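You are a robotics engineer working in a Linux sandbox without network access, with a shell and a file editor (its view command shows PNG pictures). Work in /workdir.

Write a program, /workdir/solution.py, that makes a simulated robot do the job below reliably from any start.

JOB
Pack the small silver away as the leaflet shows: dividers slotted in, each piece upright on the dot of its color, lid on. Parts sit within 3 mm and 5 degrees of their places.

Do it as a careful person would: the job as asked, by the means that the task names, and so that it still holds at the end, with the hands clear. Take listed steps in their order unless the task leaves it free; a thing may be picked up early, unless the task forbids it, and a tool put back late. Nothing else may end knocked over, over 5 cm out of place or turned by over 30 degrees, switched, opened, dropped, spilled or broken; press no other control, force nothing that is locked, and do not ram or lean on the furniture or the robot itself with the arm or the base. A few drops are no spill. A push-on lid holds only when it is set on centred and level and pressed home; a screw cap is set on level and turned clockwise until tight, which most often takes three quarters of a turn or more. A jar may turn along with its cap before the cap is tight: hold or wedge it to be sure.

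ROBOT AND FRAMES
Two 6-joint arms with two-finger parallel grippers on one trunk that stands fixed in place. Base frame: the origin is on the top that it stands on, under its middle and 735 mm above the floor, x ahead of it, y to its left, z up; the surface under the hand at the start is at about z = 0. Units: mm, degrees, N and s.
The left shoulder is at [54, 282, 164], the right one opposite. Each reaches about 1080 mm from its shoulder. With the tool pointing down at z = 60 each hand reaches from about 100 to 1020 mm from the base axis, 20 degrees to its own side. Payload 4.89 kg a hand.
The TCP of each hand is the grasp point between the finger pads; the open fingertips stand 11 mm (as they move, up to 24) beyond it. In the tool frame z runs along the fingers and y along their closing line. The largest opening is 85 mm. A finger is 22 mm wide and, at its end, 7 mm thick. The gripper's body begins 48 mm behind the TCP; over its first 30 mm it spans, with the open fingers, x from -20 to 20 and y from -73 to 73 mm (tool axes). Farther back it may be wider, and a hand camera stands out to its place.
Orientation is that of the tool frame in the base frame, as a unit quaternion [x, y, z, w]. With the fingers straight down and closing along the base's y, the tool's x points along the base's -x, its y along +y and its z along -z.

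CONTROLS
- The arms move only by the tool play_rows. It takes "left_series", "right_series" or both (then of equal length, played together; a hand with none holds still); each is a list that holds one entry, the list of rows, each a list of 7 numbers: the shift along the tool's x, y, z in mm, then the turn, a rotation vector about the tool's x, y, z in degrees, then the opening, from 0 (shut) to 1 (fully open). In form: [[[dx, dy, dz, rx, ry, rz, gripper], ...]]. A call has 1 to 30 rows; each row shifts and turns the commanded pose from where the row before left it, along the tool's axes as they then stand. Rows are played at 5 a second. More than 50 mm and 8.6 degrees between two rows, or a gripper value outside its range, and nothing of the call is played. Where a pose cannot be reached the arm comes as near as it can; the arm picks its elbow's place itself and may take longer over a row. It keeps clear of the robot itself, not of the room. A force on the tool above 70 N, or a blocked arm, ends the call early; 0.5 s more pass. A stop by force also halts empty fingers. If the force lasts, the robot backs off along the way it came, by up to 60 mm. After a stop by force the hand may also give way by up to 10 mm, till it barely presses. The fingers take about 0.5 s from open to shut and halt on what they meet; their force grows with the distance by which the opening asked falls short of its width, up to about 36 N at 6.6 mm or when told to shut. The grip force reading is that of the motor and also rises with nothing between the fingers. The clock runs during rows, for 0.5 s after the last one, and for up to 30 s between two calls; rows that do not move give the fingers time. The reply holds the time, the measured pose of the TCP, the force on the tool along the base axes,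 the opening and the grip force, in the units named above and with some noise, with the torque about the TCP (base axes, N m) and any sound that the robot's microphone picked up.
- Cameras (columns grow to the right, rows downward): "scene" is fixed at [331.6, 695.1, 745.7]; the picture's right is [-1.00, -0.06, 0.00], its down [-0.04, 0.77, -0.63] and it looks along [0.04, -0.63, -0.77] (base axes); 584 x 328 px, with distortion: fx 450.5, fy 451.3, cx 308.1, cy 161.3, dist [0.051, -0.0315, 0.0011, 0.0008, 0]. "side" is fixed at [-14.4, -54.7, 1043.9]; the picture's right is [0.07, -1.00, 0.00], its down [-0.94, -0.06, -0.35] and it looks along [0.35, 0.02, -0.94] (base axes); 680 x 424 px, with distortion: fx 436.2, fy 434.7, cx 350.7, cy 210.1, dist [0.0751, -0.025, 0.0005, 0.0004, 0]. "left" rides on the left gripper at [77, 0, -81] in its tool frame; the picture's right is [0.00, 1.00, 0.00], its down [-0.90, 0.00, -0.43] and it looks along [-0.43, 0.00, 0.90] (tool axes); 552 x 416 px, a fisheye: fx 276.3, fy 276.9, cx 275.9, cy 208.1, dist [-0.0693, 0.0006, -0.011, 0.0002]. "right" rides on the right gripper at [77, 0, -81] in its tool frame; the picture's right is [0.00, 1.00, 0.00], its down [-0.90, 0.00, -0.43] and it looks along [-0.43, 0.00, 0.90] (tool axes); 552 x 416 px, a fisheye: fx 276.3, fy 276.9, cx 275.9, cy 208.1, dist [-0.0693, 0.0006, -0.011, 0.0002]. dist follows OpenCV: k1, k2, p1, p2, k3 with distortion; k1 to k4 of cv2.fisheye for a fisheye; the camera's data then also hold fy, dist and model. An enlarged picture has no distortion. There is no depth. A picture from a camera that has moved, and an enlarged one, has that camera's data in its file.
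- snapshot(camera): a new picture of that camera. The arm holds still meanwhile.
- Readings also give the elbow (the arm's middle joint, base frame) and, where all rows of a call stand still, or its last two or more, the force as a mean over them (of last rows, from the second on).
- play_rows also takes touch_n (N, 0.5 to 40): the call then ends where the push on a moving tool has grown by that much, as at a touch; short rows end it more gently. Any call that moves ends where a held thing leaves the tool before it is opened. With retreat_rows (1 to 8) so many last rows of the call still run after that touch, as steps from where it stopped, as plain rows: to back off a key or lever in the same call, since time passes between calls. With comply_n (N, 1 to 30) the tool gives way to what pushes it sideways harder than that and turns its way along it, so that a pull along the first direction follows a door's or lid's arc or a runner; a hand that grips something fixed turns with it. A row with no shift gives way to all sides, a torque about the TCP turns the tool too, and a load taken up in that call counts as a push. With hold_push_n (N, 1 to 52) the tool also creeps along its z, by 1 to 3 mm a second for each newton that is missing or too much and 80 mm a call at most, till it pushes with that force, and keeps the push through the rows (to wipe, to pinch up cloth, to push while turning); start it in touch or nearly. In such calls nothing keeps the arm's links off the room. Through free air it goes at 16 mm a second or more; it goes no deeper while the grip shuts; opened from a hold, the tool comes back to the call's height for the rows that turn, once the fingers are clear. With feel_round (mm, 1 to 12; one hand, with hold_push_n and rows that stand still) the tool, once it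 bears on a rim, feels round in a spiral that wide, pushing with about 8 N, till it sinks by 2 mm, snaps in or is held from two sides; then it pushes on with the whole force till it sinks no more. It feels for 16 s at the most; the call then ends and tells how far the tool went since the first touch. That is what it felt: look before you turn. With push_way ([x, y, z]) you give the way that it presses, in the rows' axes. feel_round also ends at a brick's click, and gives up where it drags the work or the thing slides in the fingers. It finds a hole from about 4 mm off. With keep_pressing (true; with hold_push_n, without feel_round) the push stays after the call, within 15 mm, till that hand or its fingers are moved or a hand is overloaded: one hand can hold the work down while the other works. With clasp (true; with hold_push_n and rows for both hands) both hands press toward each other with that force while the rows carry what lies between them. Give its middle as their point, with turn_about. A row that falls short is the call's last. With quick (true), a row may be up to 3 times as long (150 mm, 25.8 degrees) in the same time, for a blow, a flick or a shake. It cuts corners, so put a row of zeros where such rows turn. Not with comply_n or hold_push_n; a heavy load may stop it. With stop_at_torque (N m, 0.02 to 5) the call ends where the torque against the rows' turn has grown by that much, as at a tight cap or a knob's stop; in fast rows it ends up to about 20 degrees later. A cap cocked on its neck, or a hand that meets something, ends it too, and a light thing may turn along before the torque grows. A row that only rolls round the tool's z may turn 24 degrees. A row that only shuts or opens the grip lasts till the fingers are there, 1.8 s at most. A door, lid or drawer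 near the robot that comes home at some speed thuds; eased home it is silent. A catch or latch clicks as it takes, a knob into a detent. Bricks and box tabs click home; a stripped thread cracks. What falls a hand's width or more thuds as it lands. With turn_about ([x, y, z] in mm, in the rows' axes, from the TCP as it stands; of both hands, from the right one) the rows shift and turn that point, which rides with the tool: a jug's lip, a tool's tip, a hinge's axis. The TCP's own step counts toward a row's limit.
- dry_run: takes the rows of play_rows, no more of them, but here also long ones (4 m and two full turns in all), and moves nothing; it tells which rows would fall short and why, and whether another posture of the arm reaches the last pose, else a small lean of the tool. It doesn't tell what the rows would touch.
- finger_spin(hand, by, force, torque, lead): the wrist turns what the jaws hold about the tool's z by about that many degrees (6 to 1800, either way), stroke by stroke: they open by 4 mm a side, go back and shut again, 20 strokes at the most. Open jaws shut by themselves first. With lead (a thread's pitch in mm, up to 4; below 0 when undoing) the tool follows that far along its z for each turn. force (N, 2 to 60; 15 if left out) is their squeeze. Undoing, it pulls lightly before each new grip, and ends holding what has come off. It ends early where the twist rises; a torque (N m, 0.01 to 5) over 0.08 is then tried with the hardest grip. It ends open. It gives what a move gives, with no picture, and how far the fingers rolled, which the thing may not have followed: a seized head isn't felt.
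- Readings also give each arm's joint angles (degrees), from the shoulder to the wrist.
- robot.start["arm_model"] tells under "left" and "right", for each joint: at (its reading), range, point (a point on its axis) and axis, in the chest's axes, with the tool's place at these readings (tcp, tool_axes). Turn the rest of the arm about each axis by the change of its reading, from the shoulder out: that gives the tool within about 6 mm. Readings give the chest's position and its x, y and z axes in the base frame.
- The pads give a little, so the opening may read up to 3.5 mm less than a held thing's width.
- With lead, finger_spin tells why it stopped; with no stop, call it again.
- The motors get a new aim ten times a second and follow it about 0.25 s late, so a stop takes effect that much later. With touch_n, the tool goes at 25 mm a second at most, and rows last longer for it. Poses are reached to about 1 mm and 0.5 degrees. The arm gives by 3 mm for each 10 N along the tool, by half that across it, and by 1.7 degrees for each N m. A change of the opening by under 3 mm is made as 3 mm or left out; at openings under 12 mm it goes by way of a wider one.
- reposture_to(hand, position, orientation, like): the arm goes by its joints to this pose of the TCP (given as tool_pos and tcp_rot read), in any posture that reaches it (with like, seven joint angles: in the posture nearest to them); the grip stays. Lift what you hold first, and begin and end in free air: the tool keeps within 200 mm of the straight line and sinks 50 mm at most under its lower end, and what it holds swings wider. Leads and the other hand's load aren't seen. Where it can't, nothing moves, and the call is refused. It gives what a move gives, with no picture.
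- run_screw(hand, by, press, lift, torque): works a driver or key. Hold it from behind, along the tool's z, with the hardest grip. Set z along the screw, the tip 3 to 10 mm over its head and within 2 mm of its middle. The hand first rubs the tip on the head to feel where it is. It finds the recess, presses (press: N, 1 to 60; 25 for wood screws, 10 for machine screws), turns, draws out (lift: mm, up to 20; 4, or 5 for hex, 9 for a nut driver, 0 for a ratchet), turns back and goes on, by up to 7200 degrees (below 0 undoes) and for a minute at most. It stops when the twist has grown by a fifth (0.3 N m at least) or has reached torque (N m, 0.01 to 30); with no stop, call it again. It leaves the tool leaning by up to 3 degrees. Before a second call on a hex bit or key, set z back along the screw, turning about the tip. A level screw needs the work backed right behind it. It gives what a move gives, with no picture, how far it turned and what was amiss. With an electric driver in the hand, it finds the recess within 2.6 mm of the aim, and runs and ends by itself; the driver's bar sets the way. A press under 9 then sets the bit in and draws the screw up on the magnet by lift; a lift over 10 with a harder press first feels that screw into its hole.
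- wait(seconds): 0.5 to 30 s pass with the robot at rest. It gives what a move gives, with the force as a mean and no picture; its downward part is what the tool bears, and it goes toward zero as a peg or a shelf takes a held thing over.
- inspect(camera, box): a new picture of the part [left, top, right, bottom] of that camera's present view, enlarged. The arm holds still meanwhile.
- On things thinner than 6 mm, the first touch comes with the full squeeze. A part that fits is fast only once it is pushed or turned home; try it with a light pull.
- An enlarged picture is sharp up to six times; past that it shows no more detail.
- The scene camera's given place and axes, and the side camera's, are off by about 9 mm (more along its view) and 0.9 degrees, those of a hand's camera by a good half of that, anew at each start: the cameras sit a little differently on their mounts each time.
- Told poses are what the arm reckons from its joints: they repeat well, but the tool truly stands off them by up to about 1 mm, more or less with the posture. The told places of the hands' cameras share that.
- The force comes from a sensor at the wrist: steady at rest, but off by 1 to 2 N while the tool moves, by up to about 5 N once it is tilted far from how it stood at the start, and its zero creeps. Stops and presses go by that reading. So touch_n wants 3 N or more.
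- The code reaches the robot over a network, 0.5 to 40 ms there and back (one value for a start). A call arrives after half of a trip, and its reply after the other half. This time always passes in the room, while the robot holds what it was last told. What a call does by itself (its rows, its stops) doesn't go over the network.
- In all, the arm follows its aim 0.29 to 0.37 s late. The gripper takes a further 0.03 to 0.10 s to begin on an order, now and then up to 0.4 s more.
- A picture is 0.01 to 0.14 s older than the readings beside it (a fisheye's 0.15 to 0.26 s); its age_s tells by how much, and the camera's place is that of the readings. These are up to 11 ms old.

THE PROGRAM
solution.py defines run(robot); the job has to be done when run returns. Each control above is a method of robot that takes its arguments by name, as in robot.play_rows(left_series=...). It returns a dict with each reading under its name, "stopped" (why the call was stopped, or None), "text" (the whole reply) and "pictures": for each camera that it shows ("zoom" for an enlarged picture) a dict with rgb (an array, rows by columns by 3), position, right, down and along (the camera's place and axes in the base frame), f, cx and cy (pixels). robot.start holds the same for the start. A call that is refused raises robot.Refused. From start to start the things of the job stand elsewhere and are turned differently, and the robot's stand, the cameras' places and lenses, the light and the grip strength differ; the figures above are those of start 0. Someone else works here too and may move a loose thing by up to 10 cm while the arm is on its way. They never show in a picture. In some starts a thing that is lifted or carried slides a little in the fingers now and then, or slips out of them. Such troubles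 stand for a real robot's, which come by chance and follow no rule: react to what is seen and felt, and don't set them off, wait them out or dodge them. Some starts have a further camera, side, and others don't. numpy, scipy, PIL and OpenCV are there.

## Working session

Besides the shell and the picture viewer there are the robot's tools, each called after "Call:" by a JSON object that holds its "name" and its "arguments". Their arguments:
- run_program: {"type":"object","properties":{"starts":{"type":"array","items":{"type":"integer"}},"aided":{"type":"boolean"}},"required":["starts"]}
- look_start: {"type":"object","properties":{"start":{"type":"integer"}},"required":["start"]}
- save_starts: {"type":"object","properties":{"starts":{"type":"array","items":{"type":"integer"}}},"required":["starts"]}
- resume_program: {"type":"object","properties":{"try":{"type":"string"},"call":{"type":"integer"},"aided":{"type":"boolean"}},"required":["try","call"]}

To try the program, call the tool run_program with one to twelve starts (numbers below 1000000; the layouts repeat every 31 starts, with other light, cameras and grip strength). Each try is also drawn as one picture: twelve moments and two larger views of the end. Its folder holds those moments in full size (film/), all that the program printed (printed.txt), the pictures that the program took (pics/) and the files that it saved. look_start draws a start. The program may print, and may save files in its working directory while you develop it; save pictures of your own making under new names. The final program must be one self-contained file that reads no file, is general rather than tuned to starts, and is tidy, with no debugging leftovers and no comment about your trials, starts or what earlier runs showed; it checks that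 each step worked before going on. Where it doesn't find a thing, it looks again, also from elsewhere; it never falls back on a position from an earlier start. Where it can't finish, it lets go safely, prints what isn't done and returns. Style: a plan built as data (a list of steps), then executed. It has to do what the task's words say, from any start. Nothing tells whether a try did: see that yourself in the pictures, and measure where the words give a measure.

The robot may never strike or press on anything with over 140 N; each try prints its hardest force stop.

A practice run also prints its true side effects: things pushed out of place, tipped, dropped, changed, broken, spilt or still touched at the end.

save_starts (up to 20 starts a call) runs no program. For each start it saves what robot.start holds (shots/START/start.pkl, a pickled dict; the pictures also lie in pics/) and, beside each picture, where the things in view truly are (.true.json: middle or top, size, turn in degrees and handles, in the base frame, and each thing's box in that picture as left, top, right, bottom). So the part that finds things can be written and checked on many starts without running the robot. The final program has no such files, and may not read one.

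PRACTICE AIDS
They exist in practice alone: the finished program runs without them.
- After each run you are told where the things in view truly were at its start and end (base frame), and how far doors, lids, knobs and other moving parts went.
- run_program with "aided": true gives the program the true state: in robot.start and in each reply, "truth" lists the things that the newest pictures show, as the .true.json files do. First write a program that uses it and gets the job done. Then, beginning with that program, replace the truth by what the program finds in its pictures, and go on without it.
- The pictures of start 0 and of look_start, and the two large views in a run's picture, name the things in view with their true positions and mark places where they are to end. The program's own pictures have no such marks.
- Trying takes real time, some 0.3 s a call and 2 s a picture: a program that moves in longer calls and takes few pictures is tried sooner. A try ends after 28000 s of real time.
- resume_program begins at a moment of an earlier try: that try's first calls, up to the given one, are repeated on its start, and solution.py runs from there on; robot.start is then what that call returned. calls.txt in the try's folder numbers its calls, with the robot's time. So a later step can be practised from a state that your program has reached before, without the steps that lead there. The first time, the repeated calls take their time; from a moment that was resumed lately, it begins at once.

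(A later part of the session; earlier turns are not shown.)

```bash
cd /workdir && cat src/57_find.py src/60_cell.py
```

```text
# ---------------------------------------------------------------- finding things on the table

class Patch:
    """The surroundings of a place as one view shows them, with their edges brought out."""
    STEP, REACH = 0.7, 130

    def __init__(self, view, centre, tint):
        self.eye, self.range, self.ray = view.eye, np.linalg.norm(centre - view.eye), unit(centre - view.eye)
        self.axes = tipping(self.ray)[:, :2]
        ticks = np.arange(-self.REACH, self.REACH + 1) * self.STEP
        pixels = view.pixels(centre + np.dstack(np.meshgrid(ticks, ticks)) @ self.axes.T)
        rgb = sample(cv2.GaussianBlur(view.rgb, (0, 0), max(0.4, 0.35 * view.scale(centre))), pixels)
        self.shown = cv2.erode((sample(view.open_view, pixels) > 0.99).astype(np.float32), np.ones((5, 5)))
        xx, xy, yy = edge_moments(rgb)
        self.grain = self.blurred(np.dstack([xx - yy, 2 * xy]) / (xx + yy + 0.003)[..., None])
        self.slope = self.blurred(-4 * np.dstack(gradient(paint(rgb, tint))))

    def blurred(self, image):
        return cv2.GaussianBlur(image * self.shown[..., None], (0, 0), 0.9 / self.STEP).reshape(-1, 2)

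    def cells(self, points):
        offsets = points - self.eye
        return (offsets @ self.axes) * self.range / (offsets @ self.ray)[..., None] / self.STEP

    def support(self, pose, edges, shifts):
        """How well the picture bears out these edges of a thing, for each shift of its pose."""
        points = apply(pose, edges.points)
        cells = self.cells(points)
        normals = unit(self.cells(points + edges.along @ pose[:3, :3].T) - cells)[:, ::-1] * (1, -1)
        normals *= np.sign(((self.cells(points + edges.out @ pose[:3, :3].T) - cells) * normals).sum(1))[:, None]
        moves = self.cells(pose[:3, 3] + shifts) - self.cells(pose[:3, 3])
        row = (1, 2 * self.REACH + 1)
        where = ((np.round(cells) + self.REACH) @ row).astype(int) + (np.round(moves) @ row).astype(int)[:, None]
        doubled = np.c_[normals[:, 0] ** 2 - normals[:, 1] ** 2, 2 * normals.prod(1)]
        tinted = edges.tint.any(1)
        return (np.tensordot(self.grain.take(where, 0, mode="clip"), doubled, 2)
                + np.tensordot(self.slope.take(where[:, tinted], 0, mode="clip"), normals[tinted], 2)
                - 0.12 * self.shown.take(where, mode="clip") @ (1 + 3 * tinted)) / 100


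def gradient(image):
    return [cv2.Sobel(image, cv2.CV_32F, *order, scale=1 / 8) for order in ((1, 0), (0, 1))]


def edge_moments(rgb):
    dx, dy = gradient(np.log(rgb + 15))
    return (dx * dx).sum(2), (dx * dy).sum(2), (dy * dy).sum(2)


@functools.lru_cache(maxsize=None)
def usual_edges(model, slant, distance):
    return model.edges(distance * rot_y(slant) @ UP)


def attitudes(*tilts):
    return [rot_z(yaw) @ rot_y(tilt) for tilt, step in tilts for yaw in range(0, 360, step)]


RESTING = attitudes((0, 360), (17, 45), (90, 10))
TUMBLED = RESTING + attitudes((32, 20), (48, 15), (62, 15), (76, 15), (105, 15), (125, 20), (150, 30), (180, 360))


def search_pose(model, views, near, levels, turns=RESTING, reach=24):
    """Tries a piece in these attitudes round a place, on supports of these heights; gives (score, pose)."""
    patches = [Patch(view, np.array([*near[:2], np.mean(levels) + 25]), model.tint) for view in views]
    ticks = np.arange(-reach, reach + 1, 2.0)
    shifts = np.array([(x, y, 0) for x in ticks for y in ticks if np.hypot(x, y) <= reach])
    best = (-np.inf, None)
    for axes, level in itertools.product(turns, levels):
        pose = pose_of((*near[:2], level + model.lowest(axes)), axes)
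        scores = 0
        for patch in patches:
            eye = apply(inverse(pose), patch.eye)
            edges = usual_edges(model, 4 * round(angle_between(eye, UP) / 4), 40 * round(patch.range / 40))
            facing = nudged(pose, (0, 0, 0, 0, 0, np.degrees(np.arctan2(eye[1], eye[0]))))
            scores = scores + patch.support(facing, edges, shifts) / len(patches)
        if scores.max() > best[0]:
            best = (scores.max(), shifted(pose, shifts[scores.argmax()]))
    return best


def blend(views, z, feature):
    """A feature of the pictures laid out on the table at this height, and where it is known; steep views count most."""
    total, weights, places = 0, 0, TABLE.places(z)
    for view in views:
        pixels = view.pixels(places)
        weight = (sample(view.open_view, pixels) > 0.99) * unit(view.eye - places)[..., 2] ** 8
        total, weights = total + weight * sample(feature(view), pixels), weights + weight
    return (total / (weights + 1e-6)).astype(np.float32), weights > 0.03


def busyness(view):
    """High where edges of several directions meet."""
    xx, xy, yy = edge_moments(cv2.GaussianBlur(view.rgb, (0, 0), 1.0))
    weight = cv2.erode(view.open_view, np.ones((5, 5))) / (xx + yy + 0.006)
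    xx, xy, yy = (cv2.GaussianBlur(v * weight, (0, 0), 7) for v in (xx, xy, yy))
    return xx + yy - np.hypot(xx - yy, 2 * xy)


def peaks(score, least, spacing):
    """Rows and columns of the local maxima, the highest first."""
    tops = np.argwhere((score > least) & (score == ndimage.maximum_filter(score, int(2 * spacing / TABLE.step))))
    return tops[np.argsort(-score[tuple(tops.T)])]


def best_views(views, place, count):
    """The steepest views that show a place."""
    showing = [view for view in views if view.sees(ball_points(place, 25)).mean() > 0.75]
    return sorted(showing, key=lambda view: unit(place - view.eye)[2])[:count]


def hunches(kind, views):
    """Places where a piece of this kind may be, by its paint or, for a lying cup, by its many edges."""
    z = {"cup": 58, "pepper pot": 26, "salt cellar": 42}[kind]
    painted, known = blend(views, z, lambda view: paint(view.rgb, MODELS[kind].tint))
    tops = list(peaks(cv2.GaussianBlur(painted * known, (0, 0), 8 / TABLE.step), 0.05, 22))
    if kind == "cup":
        tops += list(peaks(np.multiply(*blend(views, 24, busyness)), 0.17, 22))
    return [TABLE.place(column, row, 30) for row, column in tops]


def either_side(image, offset, axis):
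    return np.maximum(np.roll(image, offset, axis), np.roll(image, -offset, axis))


def spot_oblongs(level, known, z, size, yaws, contrast):
    """The rectangles of this size that stand out from a chart on all sides, as (score, pose), the clearest first."""
    level = np.where(known, level, level[known].mean()).astype(np.float32)
    length, width = (2 * int(side / TABLE.step / 2) + 1 for side in size)
    side = int(np.hypot(*level.shape))
    best, turn = np.full(level.shape, -np.inf), np.zeros(level.shape)
    for yaw in yaws:
        warp = cv2.getRotationMatrix2D((level.shape[1] / 2, level.shape[0] / 2), float(yaw), 1)
        warp[:, 2] += (side - np.array(level.shape[::-1])) / 2
        turned = cv2.warpAffine(level, warp, (side, side), borderMode=cv2.BORDER_REPLICATE)

        flanks = either_side(cv2.blur(turned, (5, 3)), width // 2 + 3, 0)
        ridge = np.clip((cv2.blur(turned, (5, width)) - flanks) / contrast, 0, 1)
        weakest = cv2.erode(cv2.blur(ridge, (7, 1)), np.ones((1, length - 8)))
        score = (cv2.blur(ridge, (length, 1)) + weakest - either_side(ridge, length // 2 + 4, 1)) / 2
        score = cv2.warpAffine(score, warp, level.shape[::-1], flags=cv2.WARP_INVERSE_MAP | cv2.INTER_LINEAR) * known
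        best, turn = np.maximum(best, score), np.where(score > best, yaw, turn)
    return [(best[row, column], pose_of(TABLE.place(column, row, z), rot_z(turn[row, column])))
            for row, column in peaks(best, 0.25, 20)]


def lightness(view):
    return np.log(view.rgb[..., :2].mean(2) + 15)


def spot_mat(views):
    """The green mat as a block."""
    green = np.multiply(*blend(views, MAT_Z, lambda view: tinge(view.rgb, GREEN))) > 0.17
    green = ndimage.binary_opening(green, iterations=3)
    labels, count = ndimage.label(green)
    wide = np.isin(labels, [k + 1 for k in range(count) if (labels == k + 1).sum() * TABLE.step ** 2 > 4000])
    if not wide.any():
        raise Trouble("the mat is not in sight")
    middle, size, yaw = cv2.minAreaRect(TABLE.places(0)[wide][:, :2].astype(np.float32))
    return Block(pose_of((*middle, 0), rot_z(yaw)), (size[0] + 6, size[1] + 6, 2 * MAT_Z))


def spot_leaflet(views, box):
    """The leaflet that leans on its stand behind the box, as solids."""
    def whiteness(view):
        return np.clip((view.rgb.min(2) / (view.rgb.max(2) + 5) - 0.6) / 0.1, 0, 1)

    beyond = TABLE.places(0) - box[:3, 3]
    white = np.multiply(*blend(views, 15, whiteness)) * (beyond[..., 0] > 100) * (np.abs(beyond[..., 1]) < 400)
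    depth, width = int(30 / TABLE.step), int(420 / TABLE.step)
    sheet = cv2.blur(white, (depth, width))
    score = sheet - np.roll(sheet, depth, 1) - 0.3 * either_side(cv2.blur(white, (depth, 9)), width // 2 + 5, 0)
    row, column = np.unravel_index(score.argmax(), score.shape)
    if score[row, column] < 0.15:
        raise Trouble("the leaflet is not in sight")
    foot = pose_of(TABLE.place(column, row, 0) - (17, 0, 0))
    return [Block(foot @ pose_of(axes=rot_y(26)) @ pose_of((25, 0, 140)), (50, 430, 330)),
            Block(foot @ pose_of((140, 0, 75)), (150, 430, 150))]


# ---------------------------------------------------------------- the work place

COUNTS = {"lid": 1, "long divider": 1, "short divider": 4, "salt cellar": 2, "pepper pot": 2, "cup": 6}
CLUTTER_TOP = 84.0
TABLE_TOP = Block(pose_of((300, 0, -50)), (1400, 1800, 100))
CLUTTER = Block(pose_of((300, 0, 0)), (1400, 1800, 2 * CLUTTER_TOP))
OUT_OF_BOUNDS = [Block(pose_of((1175, 0, 0)), (1000, 4000, 4000)), Block(pose_of((1040, 1480, 0)), (1000, 2000, 4000))]
OUT_OF_BOUNDS += [Block(pose_of((0, 1500 * side, 0)), (4000, 1000, 4000)) for side in (-1, 1)]
UNSEEN_BACK = [Block(pose_of((660, 0, 140)), (340, 900, 280))]
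BOX_PARTS = [Block(pose_of((0, 0, -6)), (132, 306, 12))]
BOX_PARTS += [Block(pose_of((60 * s, 0, RIM_HEIGHT / 2)), (4, 298, RIM_HEIGHT)) for s in (-1, 1)]
BOX_PARTS += [Block(pose_of((0, 147 * s, RIM_HEIGHT / 2)), (124, 4, RIM_HEIGHT)) for s in (-1, 1)]
TOOL_TURNS = np.array([rot_z(yaw) @ rot_y(tilt) @ DOWN for yaw in range(0, 360, 30) for tilt in (0, 22, -18)])
SURVEY_SPOTS = {"left": [(320, 400), (320, 230), (130, 200), (480, 130), (110, -90), (110, -280), (260, -400)],
                "right": [(150, 40), (330, 0), (480, -100), (300, -200), (500, -380), (330, -480), (130, 330)]}
CALIBRATION_VIEWS = [(0, 0, 0, 230), (0, 0, 20, 300), (0, 70, 0, 300), (0, 150, 0, 230), (130, 0, 15, 260),
                     (0, 0, -20, 200), (-130, 0, 15, 260), (0, -70, 0, 300), (0, -150, 0, 230)]


@dataclass(eq=False)
class Thing:
    kind: str
    pose: np.ndarray
    home: np.ndarray = None
    """Its place in the box's frame, once it is packed."""

    @property
    def model(self):
        return MODELS[self.kind]

    @property
    def centre(self):
        return self.pose[:3, 3]

    @property
    def tilt(self):
        return angle_between(self.pose[:3, 2], UP)

    def solids(self):
        return self.model.solids(self.pose)

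    def corners(self, margin):
        """Points round the thing for a picture to take in."""
        points = self.model.balls[:, :3]
        low, high = points.min(0) - margin, points.max(0) + margin
        return apply(self.pose, list(itertools.product(*np.linspace(low, high, 3).T)))


class Cell:
    """The two arms and what is known of the table. One arm works while the other is parked."""

    def __init__(self, robot):
        self.robot, self.arms = robot, {hand: Arm(robot, hand) for hand in HANDS}
        for hand in HANDS:
            self.arms[hand].other = self.arms[other_than(hand)]
        self.hand, self.boxes, self.dot_kinds, self.things = None, {}, None, []
        self.leaflet, self.mat, self.holders, self.last_seen = UNSEEN_BACK, None, [], None
        self.random = np.random.default_rng(1)

    @property
    def arm(self):
        return self.arms[self.hand]

    @property
    def box(self):
        """The box's pose as the working arm finds it."""
        return self.boxes[self.hand] if self.hand in self.boxes else next(iter(self.boxes.values()))

    def hands(self):
        return sorted(HANDS, key=lambda hand: hand != self.hand)

    def solids(self, without=None):
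        parts = [Block(self.box @ part.pose, part.size) for part in BOX_PARTS] if self.boxes else []
        return TRUNK + OUT_OF_BOUNDS + self.leaflet + parts + [s for thing in self.things if thing is not without for s in thing.solids()]

    def high_solids(self, without=None):
        """What is in the way of moves above the table's clutter."""
        tall = [thing for thing in self.things if thing is not without
                and thing.centre[2] + thing.model.lowest(thing.pose[:3, :3]) > CLUTTER_TOP - 2 or thing.kind == "lid"]
        return [CLUTTER] + TRUNK + OUT_OF_BOUNDS + self.leaflet + [s for thing in tall if thing is not without for s in thing.solids()]

    # ------------------------------------------------------------ getting about

    def swing(self, arm, joints, load=NO_LOAD, without=None, stride=42):
        """Takes an arm through free air to these joint angles."""
        arm.settle()
        balls = np.r_[hand_balls(arm.jaw * FULL_OPENING), hand_balls(arm.opening)]
        for seed in range(5):
            way = find_way(arm.hand, arm.joints, joints, arm.other.joints, balls, load, self.high_solids(without), seed)
            if way is None:
                continue
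            steps = joint_steps(arm.hand, way, stride, 7.5)
            poses = list(tool_poses(arm.hand, steps)[1:])
            tight = own_gap(arm.hand, steps, arm.other.joints).min() < 25
            if not tight or arm.can_follow(poses):
                arm.play(poses)
                return
        raise NoWay(f"no way for the {arm.hand} arm")

    def use(self, hand):
        """Parks the other arm, so that this one has the whole table."""
        other = self.arms[other_than(hand)]
        if np.abs(other.joints - PARKED).max() > 3:
            self.swing(other, PARKED)
            other.settle()
        self.hand = hand
        return self.arm

    def travel(self, pose, **options):
        joints = solve_joints(self.hand, pose, POSTURE)[0]
        if np.isnan(joints).any():
            raise NoWay(f"the {self.hand} arm does not reach that far")
        self.swing(self.arm, joints, **options)
        self.arm.settle()
        if apart(self.arm.pose, pose)[0] > 8:
            raise Trouble(f"the {self.hand} arm did not get to its pose")

    def reachable(self, hand, poses):
        """Joint angles for these poses, and which of them the open hand may take up in free air."""
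        joints = solve_joints(hand, poses, POSTURE)
        fine = ~np.isnan(joints).any(1) & (np.abs(joints[:, 4] - 90) < 65)
        fine[fine] = own_gap(hand, joints[fine], PARKED) > 4
        fine[fine] = room_gap(hand, joints[fine], HAND_HULL, self.high_solids()) > 14
        return joints, fine

    # ------------------------------------------------------------ looking

    def viewpoints(self, hand, points, distance, slants, without):
        """Tool poses that show these points: poses, joint angles, directions to the camera, and how much is hidden."""
        arm, centre = self.arms[hand], points.mean(0)
        start = self.random.uniform(0, 30)
        ways = np.array([rot_z(start + yaw) @ rot_y(slant) @ UP for slant in slants for yaw in range(0, 360, 30 if slant else 360)])
        ways, turns = np.repeat(ways, len(TOOL_TURNS), 0), np.tile(TOOL_TURNS, (len(ways), 1, 1))
        eyes = centre + distance * ways
        poses = np.tile(np.eye(4), (len(ways), 1, 1))
        poses[:, :3, :3], poses[:, :3, 3] = turns, eyes - turns @ arm.mount[:3, 3]
        local = np.einsum("nki,nij->nkj", np.r_[[centre], points] - eyes[:, None], turns @ arm.mount[:3, :3])
        hidden = 1 - sample(arm.outlook, arm.lens.pixels(local)).mean(1)
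        joints, fine = self.reachable(hand, poses)
        fine &= (unit(local[:, 0])[:, 2] > 0.85) & (hidden < 0.5)
        poses, joints, ways, eyes, hidden = (column[fine] for column in (poses, joints, ways, eyes, hidden))
        sight = centre + np.linspace(0.1, 0.85, 16)[:, None] * (eyes - centre)[:, None]
        own = [Rod(a[:, None], b[:, None], radius) for a, b, radius in arm_rods(hand, joints)[:6]]
        hidden += np.clip(1 - gap_to(own + TRUNK + self.leaflet, sight, 0) / 40, 0, 2)
        hidden += np.clip(1 - gap_to(self.solids(without), sight, 0) / 18, 0, 1) / 2
        return poses, joints, ways, hidden + np.clip(1 - own_gap(hand, joints, PARKED) / 30, 0, 1) / 4

    def look(self, points, distance, slants, count, without=None, hands=None, zoom=True, earlier=()):
        """Pictures of these points from directions that lie well apart, also from those of the earlier ones."""
        options = {}
        for hand in hands or self.hands():
            options[hand] = self.viewpoints(hand, points, distance, slants, without)
            ways = options[hand][2][options[hand][3] < 0.4]
            if len(ways) and (count == 1 or (ways @ ways.T).min() < 0.8):
                break
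        else:
            hand = max(options, key=lambda hand: (options[hand][3] < 1).sum())
        poses, joints, ways, hidden = options[hand]
        arm, views, left = self.use(hand) if len(poses) else None, [], np.ones(len(poses), bool)
        for _ in range(count + 4):
            if len(views) == count or not left.any():
                break
            cost = 5 * hidden + np.abs(joints - arm.joints).max(1) / 150
            for view in [*earlier, *views]:
                cost += 4 * np.maximum(ways @ unit(view.eye - points.mean(0)) - 0.55, 0)
            choice = np.flatnonzero(left)[cost[left].argmin()]
            left &= np.abs(joints - joints[choice]).max(1) > 12
            arm.set_jaw(FULL_OPENING)
            with contextlib.suppress(NoWay):
                self.travel(poses[choice])
                views.append(arm.close_up(points) if zoom else arm.snapshot())
        return views

    def overlook(self, spot, distance=370, hands=None):
        """A wide picture from above a spot of the table, in a list; an empty list if no arm gets there."""
        ring = circle_edges((*spot, 20), 150, PLAIN, 12).points
        return self.look(ring, distance, (0, 14), 1, hands=hands, zoom=False)

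    def survey(self, hand, jitter=0):
        return [view for spot in SURVEY_SPOTS[hand]
                for view in self.overlook(spot + self.random.uniform(-jitter, jitter, 2), hands=[hand])]

    def learn_camera(self, hand):
        """Finds the box, and from its dots how the hand's camera sits and sees colours."""
        arm, box = self.use(hand), self.box if self.boxes else None
        for spot in itertools.product((280, 180, 380), (0, 150, -150)):
            if box is None:
                box = next(map(spot_box, self.overlook(spot, hands=[hand])), None)
        if box is None:
            raise Trouble("the box is not in sight")
        corners, views = apply(box, rectangle_edges(70, 150, 0).points), []
        for along, yaw, tilt, distance in CALIBRATION_VIEWS:
            axes = rot_z(yaw + self.random.uniform(-4, 4)) @ rot_y(tilt) @ DOWN
            eye = apply(box, (0, along, 0)) - distance * axes @ rot_y(-10) @ UP
            pose = pose_of(eye - axes @ NOMINAL_MOUNT[:3, 3], axes)
            if self.reachable(hand, pose[None])[1][0]:
                self.travel(pose)
                views.append(arm.close_up(corners))
        arm.correction, self.boxes[hand] = calibrate(views, box)
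        floor, self.dot_kinds = read_dots(views[0], self.box)
        arm.balance = arm.balance * FLOOR_COLOUR / FLOOR_COLOUR.mean() * floor.mean() / floor
        if any(self.dot_kinds.count(kind) != COUNTS[kind] for kind in PIECES):
            raise Trouble("the dots' colours are not clear")

    def box_in(self, view, without):
        """The box's pose as this view shows it, which takes out the small errors of the arm's present posture."""
        edges = Edges.join([DOT_EDGES, RIM_EDGES])
        edges = edges.only(clear_sight(view.eye, apply(self.box, edges.points), self.solids(without)[len(TRUNK):]))
        pose, share = fit_pose([view], self.box, lambda *_: edges, (1, 1, 0, 0, 0, 0.1), (1.8, 1.2))
        return pose if share > 0.4 and apart(pose, self.box)[0] < 2.5 else self.box

    # ------------------------------------------------------------ keeping track of the things

    def levels_at(self, place):
        """Heights of what a thing near this place may rest on."""
        ground = np.array([*place[:2], MAT_Z])
        if Block(self.box, (*BOX_INSIDE, 99)).distance(ground) < 0:
            return FLOOR_Z, FLOOR_Z + MODELS["long divider"].height
        if any(thing.kind == "lid" and thing.solids()[0].distance(ground + 30 * UP) < 0 for thing in self.things):
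            return MAT_Z + MODELS["lid"].height,
        inside = Block(self.mat.pose, (*self.mat.size[:2], 999)).distance(ground)
        return (0, MAT_Z) if abs(inside) < 45 else (MAT_Z,) if inside < 0 else (0,)

    def taken(self, place, without=None):
        return gap_to(self.solids(without), np.array([[place]]), 0)[0] < 6

    def candidates(self, kind, views):
        """Things of this kind that the views may show, the likeliest first, each with whether it is beyond doubt."""
        model, found = MODELS[kind], []
        if kind in PIECES:
            for near in hunches(kind, views):
                showing = best_views(views, near, 3)
                if showing and not self.taken(near) and not any(
                        score > 0.3 and np.linalg.norm((pose[:3, 3] - near)[:2]) < 24 for score, pose in found):
                    found.append(search_pose(model, showing, near, self.levels_at(near)))
            found.sort(key=lambda entry: -entry[0])
            return [(Thing(kind, pose), score > 0.33) for score, pose in found if score > 0.07]
        top, feature = MAT_Z + model.height, (lambda view: tinge(view.rgb, RED)) if kind == "lid" else lightness
        yaws = np.arange(-180, 0, 400 / model.size[0])
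        poses = spot_oblongs(*blend(views, top, feature), top - model.height / 2, model.size[:2], yaws, 0.3)
        return [(Thing(kind, pose), score > 0.6) for score, pose in poses[:12]]

    def measure(self, thing, views, enough=0.38):
        """Refits a thing near its supposed pose; gives False if the views do not show enough of its edges there."""
        model, solids = thing.model, self.solids(thing)
        if thing.kind in DIVIDERS and thing.home is not None:
            seat = self.box @ thing.home
            pose, share = fit_model(model, views, seat, (0, 0.3, 1, 0, 0.5, 0), (1.4, 1, 0.8), solids, tinted=False)
            ends = apply(pose, [(side * model.size[0] / 2, 0, 0) for side in (-1, 1)])
            thing.pose = seat if ends[:, 2].max() - seat[2, 3] < 3 else pose
            return share > enough - 0.08
        if thing.kind not in PIECES:
            pose, share = fit_model(model, views, thing.pose, (5, 5, 2, 1, 1, 3), (6, 3, 1.5, 1), solids)
            found = share > max(enough, 0.45)
            thing.pose = pose if found else thing.pose
            return found
        levels = self.levels_at(thing.centre)
        for turns in (RESTING, TUMBLED):
            score, pose = search_pose(model, views, thing.centre, levels, turns)
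            pose, share = fit_model(model, views, pose, (4, 4, 4, 8, 8, 0), (2.5, 1.5, 1, 0.8), solids)
            found = score > 0.12 and share > max(enough, 0.5 * (turns is RESTING)) and not self.taken(pose[:3, 3], thing)
            if found and (pose[2, 2] > 0.9 or painted_right(model, views, pose, solids)):
                thing.pose = brought_to_rest(model, views, pose, levels, solids)
                return True
        return False

    def examine(self, thing):
        """Looks closely at a thing from two sides, and from two more if in doubt; gives False if it is not there."""
        distance, views = max(215, 1.6 * thing.model.radius), []
        for enough in (0.54, 0.38):
            views += self.look(thing.corners(16), distance, (22, 34), 2, thing, earlier=views)
            if views and self.measure(thing, views, enough):
                return True
        return False

    def missing(self):
        return [kind for kind, count in COUNTS.items() if sum(thing.kind == kind for thing in self.things) < count]

    def take_stock(self, views):
        """Adds the things that are not accounted for, as far as these views show them: first those beyond doubt."""
        doubtful = []
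        for kind in self.missing():
            for thing, sure in self.candidates(kind, views):
                if not sure:
                    doubtful.append(thing)
                elif kind in self.missing() and not self.taken(thing.centre):
                    self.things.append(thing)
        misses = []
        for thing in doubtful:
            if thing.kind in self.missing() and misses.count(thing.kind) < 4 and not self.taken(thing.centre):
                if self.examine(thing):
                    self.things.append(thing)
                else:
                    misses.append(thing.kind)

    def find_missing(self):
        """Looks round where a thing was last seen, then over the whole table, till every thing is accounted for."""
        if self.last_seen is not None and self.missing():
            ring = circle_edges((*self.last_seen[:2], 20), 120, PLAIN, 12).points
            self.take_stock(self.look(ring, 300, (0, 14, 24), 3, zoom=False))
        if self.missing():
            self.take_stock([view for hand in self.hands() for view in self.survey(hand, 20)])
        if self.missing():
            self.things = [thing for thing in self.things if thing.home is not None or self.examine(thing)]
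            self.take_stock([view for hand in self.hands() for view in self.survey(hand, 70)])
        if self.missing():
            raise Trouble("not found: " + ", ".join(self.missing()))

    def lose(self, thing):
        """Forgets where a thing was, so that it will be looked for."""
        self.things.remove(thing)
        self.last_seen = thing.centre
        raise Trouble(f"a {thing.kind} is not where it was")

    def get_to_know(self):
        views = []
        for hand in HANDS:
            if hand not in self.boxes:
                self.learn_camera(hand)
            views += self.survey(hand, 10)
        self.mat = spot_mat(views)
        self.leaflet = spot_leaflet(views, self.box)
        self.take_stock(views)
        self.find_missing()
        self.holders = [Block(thing.pose @ pose_of((0, 0, -11)), (thing.model.size[0], 18, 9))
                        for thing in self.things if thing.kind in DIVIDERS]
```

```bash
cd /workdir && cat src/70_hands.py src/80_job.py
```

```text
# ---------------------------------------------------------------- moving things

FINGER_PLAY = 13.0
LEAST_GAP = 1.5


@dataclass
class Way:
    """How a hand gets to a thing in this pose and away again: shifts of the tool, from the grasp up to free air."""
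    hand: str
    pose: np.ndarray
    shifts: list
    cost: float


@dataclass
class Move:
    grasp: Grasp
    fetch: Way
    goals: list
    cost: float


def way_points(shifts, stride=7.0):
    return np.concatenate([np.linspace(a, b, 2 + int(np.linalg.norm(b - a) / stride))[1:] for a, b in zip(shifts, shifts[1:])])


def crowding(gap, comfort):
    """A cost that grows as a gap shrinks below what is comfortable."""
    return np.where(gap < LEAST_GAP, np.inf, 10 * np.maximum(1 - gap / comfort, 0) ** 2)


class Handler(Cell):
    """Picks things up and sets them down."""

    def __init__(self, robot):
        super().__init__(robot)
        self.held, self.grasp, self.origin = None, None, None
        self.exit, self.ruled_out, self.vouched_for = [], [], []

    # ------------------------------------------------------------ planning

    def pose_costs(self, hand, tools, balls, load, solids):
        """How awkward it is for the arm to take up each of these tool poses."""
        joints = solve_joints(hand, tools, POSTURE)
        fine = ~np.isnan(joints).any(1) & (np.abs(joints[:, 4] - 90) < 68) & (np.abs(joints[:, 5]) < 166)
        costs = np.full(len(tools), np.inf)
        if fine.any():
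            joints, centres = joints[fine], balls_at(tools[fine], balls)
            near = [solid for solid in solids if solid.distance(tools[0, :3, 3]) < 330]
            links = gap_to(self.high_solids()[1:], *rod_balls(arm_rods(hand, joints)[4:], 5))
            costs[fine] = (crowding(gap_to(near, centres, balls[:, 3]), 11) + crowding(links - 8, 25) / 3
                           + crowding(gap_to([TABLE_TOP, self.mat], centres, balls[:, 3]), 5) / 2
                           + crowding(own_gap(hand, joints, PARKED, load), 25) / 3)
        return costs

    def ways_out(self, thing, pose, tool, balls):
        """Shifts that take the hand above the clutter: straight up or, for a piece, first a little aside."""
        lowest = (apply(tool, balls[:, :3])[:, 2] - balls[:, 3]).min()
        rise = max(CLUTTER_TOP + 8 - min(lowest, pose[2, 3] - thing.model.lowest(pose[:3, :3])), 45)
        ahead = np.cross(tool[:3, 1], UP)
        asides = [-32 * tool[:3, 2], 35 * ahead, -35 * ahead] if thing.kind in PIECES else []
        return [[0 * UP, rise * UP]] + [[0 * UP, 4 * UP, 4 * UP + aside, aside * (1, 1, 0) + rise * UP] for aside in asides]

    def best_way(self, hand, thing, poses, grasp, limit=np.inf):
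        """The best way for this grasp on a thing in one of the poses, or None if none costs less than the limit."""
        model, solids = thing.model, self.solids(thing)
        poses = np.concatenate([pose @ model.symmetries for pose in poses])
        tools = poses @ grasp.tool
        fine = (np.abs(tools[:, 2, 1]) < 0.4) & (tools[:, 2, 2] < -0.2)
        for other_hand, tool in self.ruled_out:
            fine &= (other_hand != hand) | (np.abs(tools - tool)[:, :3] / (0.2, 0.2, 0.2, 15) > 1).any((1, 2))
        poses, tools = poses[fine], tools[fine]
        balls, load = hand_balls(grasp.width + FINGER_PLAY), placed(inverse(grasp.tool), model.balls)
        start = self.arms[hand].joints if hand == self.hand else READY
        effort = (np.degrees(np.arccos(np.clip(-tools[:, 2, 2], -1, 1))) / 28) ** 2 + 12 * tools[:, 2, 1] ** 2
        effort += grasp.risk + np.nan_to_num(np.abs(solve_joints(hand, tools, POSTURE) - start)[:, 5]) / 250
        at_grasp, best = effort + self.pose_costs(hand, tools, balls, load, solids), None
        for k in np.argsort(at_grasp)[:10]:
            for shifts in self.ways_out(thing, poses[k], tools[k], balls):
                if at_grasp[k] + 0.4 * (len(shifts) - 2) >= limit:
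                    break
                path = np.array([shifted(tools[k], shift) for shift in way_points(shifts)])
                cost = max(at_grasp[k], effort[k] + self.pose_costs(hand, path, balls, load, solids).max())
                cost += 0.4 * (len(shifts) - 2)
                if thing.kind in PIECES and cost < limit:
                    brush = gap_to(model.solids(poses[k]), balls_at(path, balls), balls[:, 3]).min()
                    scrape = gap_to(solids + [self.mat] * (len(shifts) > 2), balls_at(path[1:], load), load[:, 3]).min()
                    cost += crowding(brush, 4.5) + crowding(max(scrape + 3, LEAST_GAP), 8)
                if cost < limit:
                    best, limit = Way(hand, poses[k], shifts, cost), cost
        return best

    def plan_move(self, thing, goals, limit):
        """The cheapest move below the limit that takes a thing to one of the goal poses, or None."""
        best = None
        for hand in self.hands() if goals else ():
            change = 1.0 * (hand != self.hand)
            for grasp in thing.model.grasps:
                fetch = self.best_way(hand, thing, [thing.pose], grasp, limit - change)
                bring = fetch and self.best_way(hand, thing, goals, grasp, limit - change - fetch.cost)
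                if bring:
                    limit = change + fetch.cost + bring.cost
                    best = Move(grasp, fetch, goals, limit)
        return best

    def spare_places(self, thing, turns):
        """Poses for a piece, turned in these ways, on the roomiest free spots of the mat."""
        spots = TABLE.places(MAT_Z + 12)[::8, ::8].reshape(-1, 3)
        inside = -Block(self.mat.pose, (*self.mat.size[:2], 999)).distance(spots)
        room = np.min([gap_to(self.solids(thing), spots[:, None], 0), gap_to(self.holders, spots[:, None], 25),
                       gap_to([Block(self.box, (*BOX_INSIDE, 99))], spots[:, None], 0), 1.5 * inside], 0)
        chosen = []
        for k in np.argsort(-room):
            if room[k] > 36 and len(chosen) < 3 and all(np.linalg.norm(spots[k] - spot) > 70 for spot in chosen):
                chosen.append(spots[k])
        return [pose_of((*spot[:2], MAT_Z + thing.model.lowest(turn)), turn) for spot in chosen for turn in turns]

    def next_move(self, thing, goal):
        """A move to the goal or, where that is awkward, to a place from which the piece can be taken better."""
        best = self.plan_move(thing, [goal], 45)
        if thing.kind in PIECES and (best is None or best.cost > 8):
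            best = self.plan_move(thing, self.spare_places(thing, [LEVEL]), best.cost - 7 if best else 45) or best
        if thing.kind in PIECES and (best is None or best.cost > 25):
            lying = [pose for pose in self.spare_places(thing, attitudes((90, 45))) if self.easy_from(thing, pose)]
            best = self.plan_move(thing, lying, best.cost - 14 if best else 45) or best
        return best

    def easy_from(self, thing, pose):
        """Whether a piece that lay like this could be stood up without trouble."""
        grasps = [grasp for grasp in thing.model.grasps if 0.6 < -grasp.tool[2, 2] < 0.8]
        return any(self.best_way(hand, thing, [pose], grasp, 8) for hand in self.hands() for grasp in grasps)

    # ------------------------------------------------------------ looking out

    def confirm(self, thing):
        """Looks for a resting thing from where the hand is, and refits its place if it is small enough to show whole."""
        views = [self.arm.close_up(thing.corners(8))]
        pose, share = fit_model(thing.model, views, thing.pose, (3, 3, 0, 0, 0, 2), (4, 2, 1.2, 0.8), self.solids(thing), LEVEL)
        if thing.model.radius > 100:
            return share > 0.2 and apart(pose, thing.pose)[0] < 4.5
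        thing.pose = pose if share > 0.35 else thing.pose
        return share > 0.35

    def check_neighbours(self, target):
        """Makes sure that the pieces round the target still are where they were."""
        view = self.arm.snapshot()
        for thing in list(self.things):
            near = thing.kind in PIECES and np.linalg.norm(thing.centre - target.centre) < 190
            if near and thing.home is None and thing not in self.vouched_for and not self.shows(view, thing):
                self.vouched_for.append(thing)
                if not self.examine(thing):
                    self.lose(thing)
                return False
        return True

    def shows(self, view, thing):
        """False if the view has a clear sight of a piece's place and the piece is not to be seen there."""
        points = ball_points(thing.centre, 20)
        if (view.sees(points) & clear_sight(view.eye, points, self.solids(thing))).mean() < 0.7:
            return True
        level = thing.centre[2] - thing.model.lowest(thing.pose[:3, :3])
        return search_pose(thing.model, [view], thing.centre, [level], [thing.pose[:3, :3]], 6)[0] > 0.1

    def check_hold(self):
        """Looks how the held thing sits in the fingers. A divider shows only its edge, so it is just looked for."""
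        arm, thing = self.arm, self.held
        arm.settle()
        thing.pose = arm.pose @ inverse(self.grasp.tool)
        view, pads = arm.close_up(thing.corners(14)), pose_of(apply(thing.pose, self.grasp.contact), arm.pose[:3, :3])
        if thing.kind in DIVIDERS:
            return fit_model(thing.model, [view], thing.pose, (0, 0.3, 0, 0, 0, 0), (1.2,), axes=pads[:3, :3], tinted=False)[1] > 0.3
        pose, share = fit_held(thing.model, view, thing.pose, pads)
        if share > 0.35:
            thing.pose = pose
            self.grasp = replace(self.grasp, tool=inverse(pose) @ arm.pose, contact=apply(inverse(pose), pads[:3, 3]))
        return share > 0.35

    # ------------------------------------------------------------ the moves

    def enter(self, route):
        """Follows tool poses down from free air. Gives False if the hand or its load touches something."""
        poses = [pose for a, b in zip([self.arm.aim, *route], route) for pose in line(a, b, 5)]
        if not self.arm.can_follow(poses):
            self.ruled_out.append((self.hand, route[-1]))
            raise Trouble(f"the {self.hand} arm can't get down there")
        self.exit = route[::-1]
        if self.arm.play(poses, touch_n=5):
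            return False
        self.arm.go_exactly(route[-1])
        return True

    def leave(self):
        """Takes the hand back up the way it came."""
        arm = self.arm
        while len(self.exit) > 1 and self.exit[0][2, 3] < arm.aim[2, 3] + 1:
            self.exit.pop(0)
        route = [pose_of(pose[:3, 3], arm.aim[:3, :3]) for pose in self.exit]
        if route:
            arm.play([pose for a, b in zip([arm.aim, *route], route) for pose in line(a, b, 7)])
        self.exit = []

    def approach(self, way, grasp, **options):
        """Goes to the top of a way down."""
        try:
            self.travel(shifted(way.pose @ grasp.tool, way.shifts[-1]), **options)
        except NoWay:
            self.ruled_out.append((way.hand, way.pose @ grasp.tool))
            raise

    def pick(self, thing, grasp, way):
        arm, self.vouched_for = self.arms[way.hand], [thing]
        while True:
            thing.pose = way.pose
            self.use(way.hand).set_jaw(grasp.width + FINGER_PLAY)
            self.approach(way, grasp)
            if self.check_neighbours(thing):
                break
            way = self.best_way(way.hand, thing, [thing.pose], grasp, way.cost + 5)
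            if way is None:
                raise Trouble(f"the things round the {thing.kind} have moved")
        if not self.confirm(thing):
            raise Trouble(f"the {thing.kind} is no longer there")
        if not self.enter([shifted(thing.pose @ grasp.tool, shift) for shift in way.shifts[::-1]]):
            raise Trouble(f"something is in the way to the {thing.kind}")
        if not self.confirm(thing) or apart(thing.pose @ grasp.tool, arm.pose)[0] > 3:
            raise Trouble(f"the {thing.kind} is not between the fingers")
        tool = inverse(thing.pose) @ arm.pose
        if not grasp.width - 5 < arm.grip(0) < grasp.width + 2.5:
            arm.grip(grasp.width + FINGER_PLAY)
            raise Trouble(f"the fingers missed the {thing.kind}")
        squared = grasp.tool[:3, :3] @ rot_y(turn_of(grasp.tool[:3, :3].T @ tool[:3, :3])[1])
        centred = tool[:3, 3] - (tool[:3, 3] - grasp.tool[:3, 3]) @ squared[:, 1] * squared[:, 1]
        self.held, self.grasp, self.origin, thing.home = thing, replace(grasp, tool=pose_of(centred, squared)), thing.pose, None
        self.leave()

    def bring(self, goals):
        """Carries the held thing to above one of the goal poses; gives the way down."""
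        way = self.best_way(self.hand, self.held, goals, self.grasp)
        if way is None:
            raise Trouble(f"no way to set the {self.held.kind} down")
        load = placed(inverse(self.grasp.tool), self.held.model.balls)
        self.approach(way, self.grasp, load=load, without=self.held, stride=30)
        return way

    def lower(self, goal, way):
        """Lowers the held thing till it rests on something; gives how far above the goal that is."""
        arm, tool = self.arm, goal @ self.grasp.tool
        free = 4 if self.held.kind in PIECES else 34
        if self.enter([shifted(tool, shift) for shift in way.shifts[:0:-1] if shift[2] > free] + [shifted(tool, free * UP)]):
            arm.slide(shifted(tool, -12 * UP), stride=1 if self.held.kind in PIECES else 1.5, touch_n=5)
        return arm.pose[2, 3] - tool[2, 3]

    def press_home(self, goal):
        """Presses a divider or the lid to its seat, feeling about where it has caught; gives how far above the goal it ends."""
        arm, tool = self.arm, goal @ self.grasp.tool
        force, sway = (28, 1.0) if self.held.kind == "lid" else (14, 0.4)
        for width in (0, 1.5, 3):
            if width:
                turns = np.linspace(0, 4 * np.pi, 28)
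                offsets = width * np.sin(turns / 4)[:, None] * np.c_[np.cos(turns), sway * np.sin(turns), 0 * turns]
                start = pose_of((*tool[:2, 3], arm.aim[2, 3]), tool[:3, :3])
                arm.play([shifted(start, goal[:3, :3] @ offset) for offset in offsets], hold_push_n=7)
            arm.play([arm.aim] * 8, hold_push_n=force)
            if arm.pose[2, 3] - tool[2, 3] < 1.5:
                break
        return arm.pose[2, 3] - tool[2, 3]

    def let_go(self):
        self.held.pose = self.arm.pose @ inverse(self.grasp.tool)
        self.arm.grip(self.grasp.width + FINGER_PLAY)
        self.held = None
        self.leave()

    def put(self, goals, home=None):
        """Sets the held thing down in one of the goal poses; `home` is given if that is its place in the box."""
        arm, thing = self.arm, self.held
        for _ in range(3):
            way, before = self.bring(goals), self.grasp
            if not self.check_hold():
                raise Trouble(f"the {thing.kind} does not sit in the fingers as it should")
            if (np.array(apart(before.tool, self.grasp.tool)) < (4, 5)).all():
                break
        goal = way.pose
        if home is not None and thing.kind in DIVIDERS:
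            goal = self.box_in(arm.close_up(apply(self.box, RIM_EDGES.points)), None) @ inverse(self.box) @ goal
        short = self.lower(goal, way)
        if thing.kind not in PIECES:
            short = self.press_home(goal)
        if short > (12 if thing.kind in PIECES else 3):
            raise Trouble(f"the {thing.kind} does not go down")
        thing.home = home
        self.let_go()
        thing.pose = goal if thing.kind in PIECES else thing.pose

    def put_back(self):
        """Gets rid of the held thing: where it came from or, a piece, on a free spot: standing, lying or as it hangs."""
        thing = self.held
        self.check_hold()
        choices = [[self.origin]]
        if thing.kind in PIECES:
            hanging = [turn @ DOWN @ self.grasp.tool[:3, :3].T for turn in attitudes((0, 45))]
            choices = [self.spare_places(thing, [LEVEL]), self.spare_places(thing, attitudes((90, 45))),
                       [shifted(pose, 10 * UP) for pose in self.spare_places(thing, hanging)], [self.origin]]
        way = self.bring(next((goals for goals in choices
                               if goals and self.best_way(self.hand, thing, goals, self.grasp, 30)), choices[-1]))
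        self.lower(way.pose, way)
        if thing.kind in DIVIDERS:
            self.press_home(way.pose)
        self.let_go()

    def make_room(self, thing, goal):
        """Sets a loose piece aside that is close to this thing or to its goal; gives False if there is none to move."""
        def gap(pose):
            return gap_to(thing.solids() + thing.model.solids(goal), pose[None, None, :3, 3], 0)[0]

        loose = [other for other in self.things if other is not thing and other.kind in PIECES and other.home is None]
        for other in sorted((other for other in loose if gap(other.pose) < 90), key=lambda other: gap(other.pose)):
            if not self.examine(other):
                self.lose(other)
            for turns in ([LEVEL], attitudes((90, 45))):
                move = self.plan_move(other, [pose for pose in self.spare_places(other, turns) if gap(pose) > 100], 22)
                if move:
                    self.pick(other, move.grasp, move.fetch)
                    self.put(move.goals)
                    return True
        return False

    def recover(self):
        """After a mishap: brings the hand up and empties it."""
        thing, arm = self.held, self.arm
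        if thing is not None:
            thing.pose = arm.pose @ inverse(self.grasp.tool)
            if arm.dropped or arm.opening < self.grasp.width - 9:
                self.held, arm.dropped = None, False
                self.things.remove(thing)
                self.last_seen = thing.centre
        self.leave()
        if self.held is not None:
            self.put_back()


# ---------------------------------------------------------------- the job

ALLOWED_SHIFT, ALLOWED_TURN = 2.0, 3.5
ATTEMPTS = 10


class Packer(Handler):
    """Carries out the steps of the plan."""

    def __init__(self, robot):
        super().__init__(robot)
        self.filled = {}

    def home_of(self, kind, number):
        """A place in the box's frame."""
        middle = MODELS[kind].height / 2 * UP
        if kind in PIECES:
            return pose_of([dot for dot, taker in zip(DOTS, self.dot_kinds) if taker == kind][number] + middle)
        if kind == "short divider":
            return pose_of((0, 58 * (number - 1.5), 0) + middle)
        return pose_of(middle - (kind == "lid") * UP, rot_z(-90))

    def in_place(self, thing, home):
        goal = self.box @ home
        if thing.kind in PIECES:
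            turn = thing.tilt
        else:
            turn = min(apart(goal @ symmetry, thing.pose)[1] for symmetry in Slab.symmetries)
        return apart(goal, thing.pose)[0] < ALLOWED_SHIFT and turn < ALLOWED_TURN

    def choose(self, kind, home):
        """The thing to put in this place: the one that is there already, else the nearest."""
        free = [thing for thing in self.things if thing.kind == kind and (thing.home is None or np.allclose(thing.home, home))]
        return min(free, key=lambda thing: apart(thing.pose, self.box @ home)[0] + 300 * (thing.tilt > 8) * (thing.centre[2] < 40))

    def pack(self, kind, number):
        """Gets a thing of this kind into its place and sees that it is there."""
        home = self.home_of(kind, number)
        self.filled[kind, number] = home
        self.find_missing()
        thing = self.choose(kind, home)
        for _ in range(7):
            if not self.examine(thing):
                self.lose(thing)
            if self.in_place(thing, home):
                thing.home = home
                return
            move = self.next_move(thing, self.box @ home)
            if (move is None or move.cost > 22) and self.make_room(thing, self.box @ home):
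                continue
            if move is None:
                raise Trouble(f"no way to take the {kind}")
            self.pick(thing, move.grasp, move.fetch)
            if apart(move.goals[0], self.box @ home)[0] < 5:
                self.put([self.box @ home], home)
            else:
                self.put(move.goals)
        raise Trouble(f"the {kind} does not stay in its place")

    def check_contents(self):
        """Looks at everything in the box once more and puts right what is not in its place."""
        wrong = []
        for side in (-1, 1):
            corners = apply(self.box, rectangle_edges(62, 78, 25).points + (0, 72 * side, 0))
            views = self.look(corners, 250, (14, 26), 3)
            for (kind, number), home in self.filled.items():
                thing = self.choose(kind, home)
                if side * (home[1, 3] + 1) > 0 and not (self.measure(thing, views) and self.in_place(thing, home)):
                    wrong.append((kind, number))
        for kind, number in wrong:
            self.pack(kind, number)

    def clear_hands(self):
        for hand in self.hands():
            self.arms[hand].set_jaw(FULL_OPENING)
            if np.abs(self.arms[hand].joints - PARKED).max() > 3:
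                self.swing(self.arms[hand], READY)

    def carry_out(self, step):
        """Tries a step till it works; gives False if it does not."""
        for _ in range(ATTEMPTS):
            try:
                if self.hand:
                    self.recover()
                step.action(self, *step.details)
                return True
            except (Trouble, self.robot.Refused) as trouble:
                print(f"{step.name}: {trouble}")
        return False


@dataclass
class Step:
    name: str
    action: callable
    details: tuple = ()


def make_plan():
    """The steps in the leaflet's order."""
    def packing(*kinds):
        return [Step(f"pack {kind} {number + 1} of {COUNTS[kind]}", Packer.pack, (kind, number))
                for kind in kinds for number in range(COUNTS[kind])]

    return [Step("find the box and the things", Packer.get_to_know),
            *packing(*DIVIDERS, *PIECES),
            Step("check the box's contents", Packer.check_contents),
            *packing("lid"),
            Step("take the hands away", Packer.clear_hands)]


def run(robot):
    packer, plan = Packer(robot), make_plan()
    for k, step in enumerate(plan):
        if not packer.carry_out(step):
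            packer.carry_out(plan[-1])
            print("Not done: " + "; ".join(left.name for left in plan[k:-1] or plan[k:]))
            return
    print("The box is packed and its lid is on.")
```

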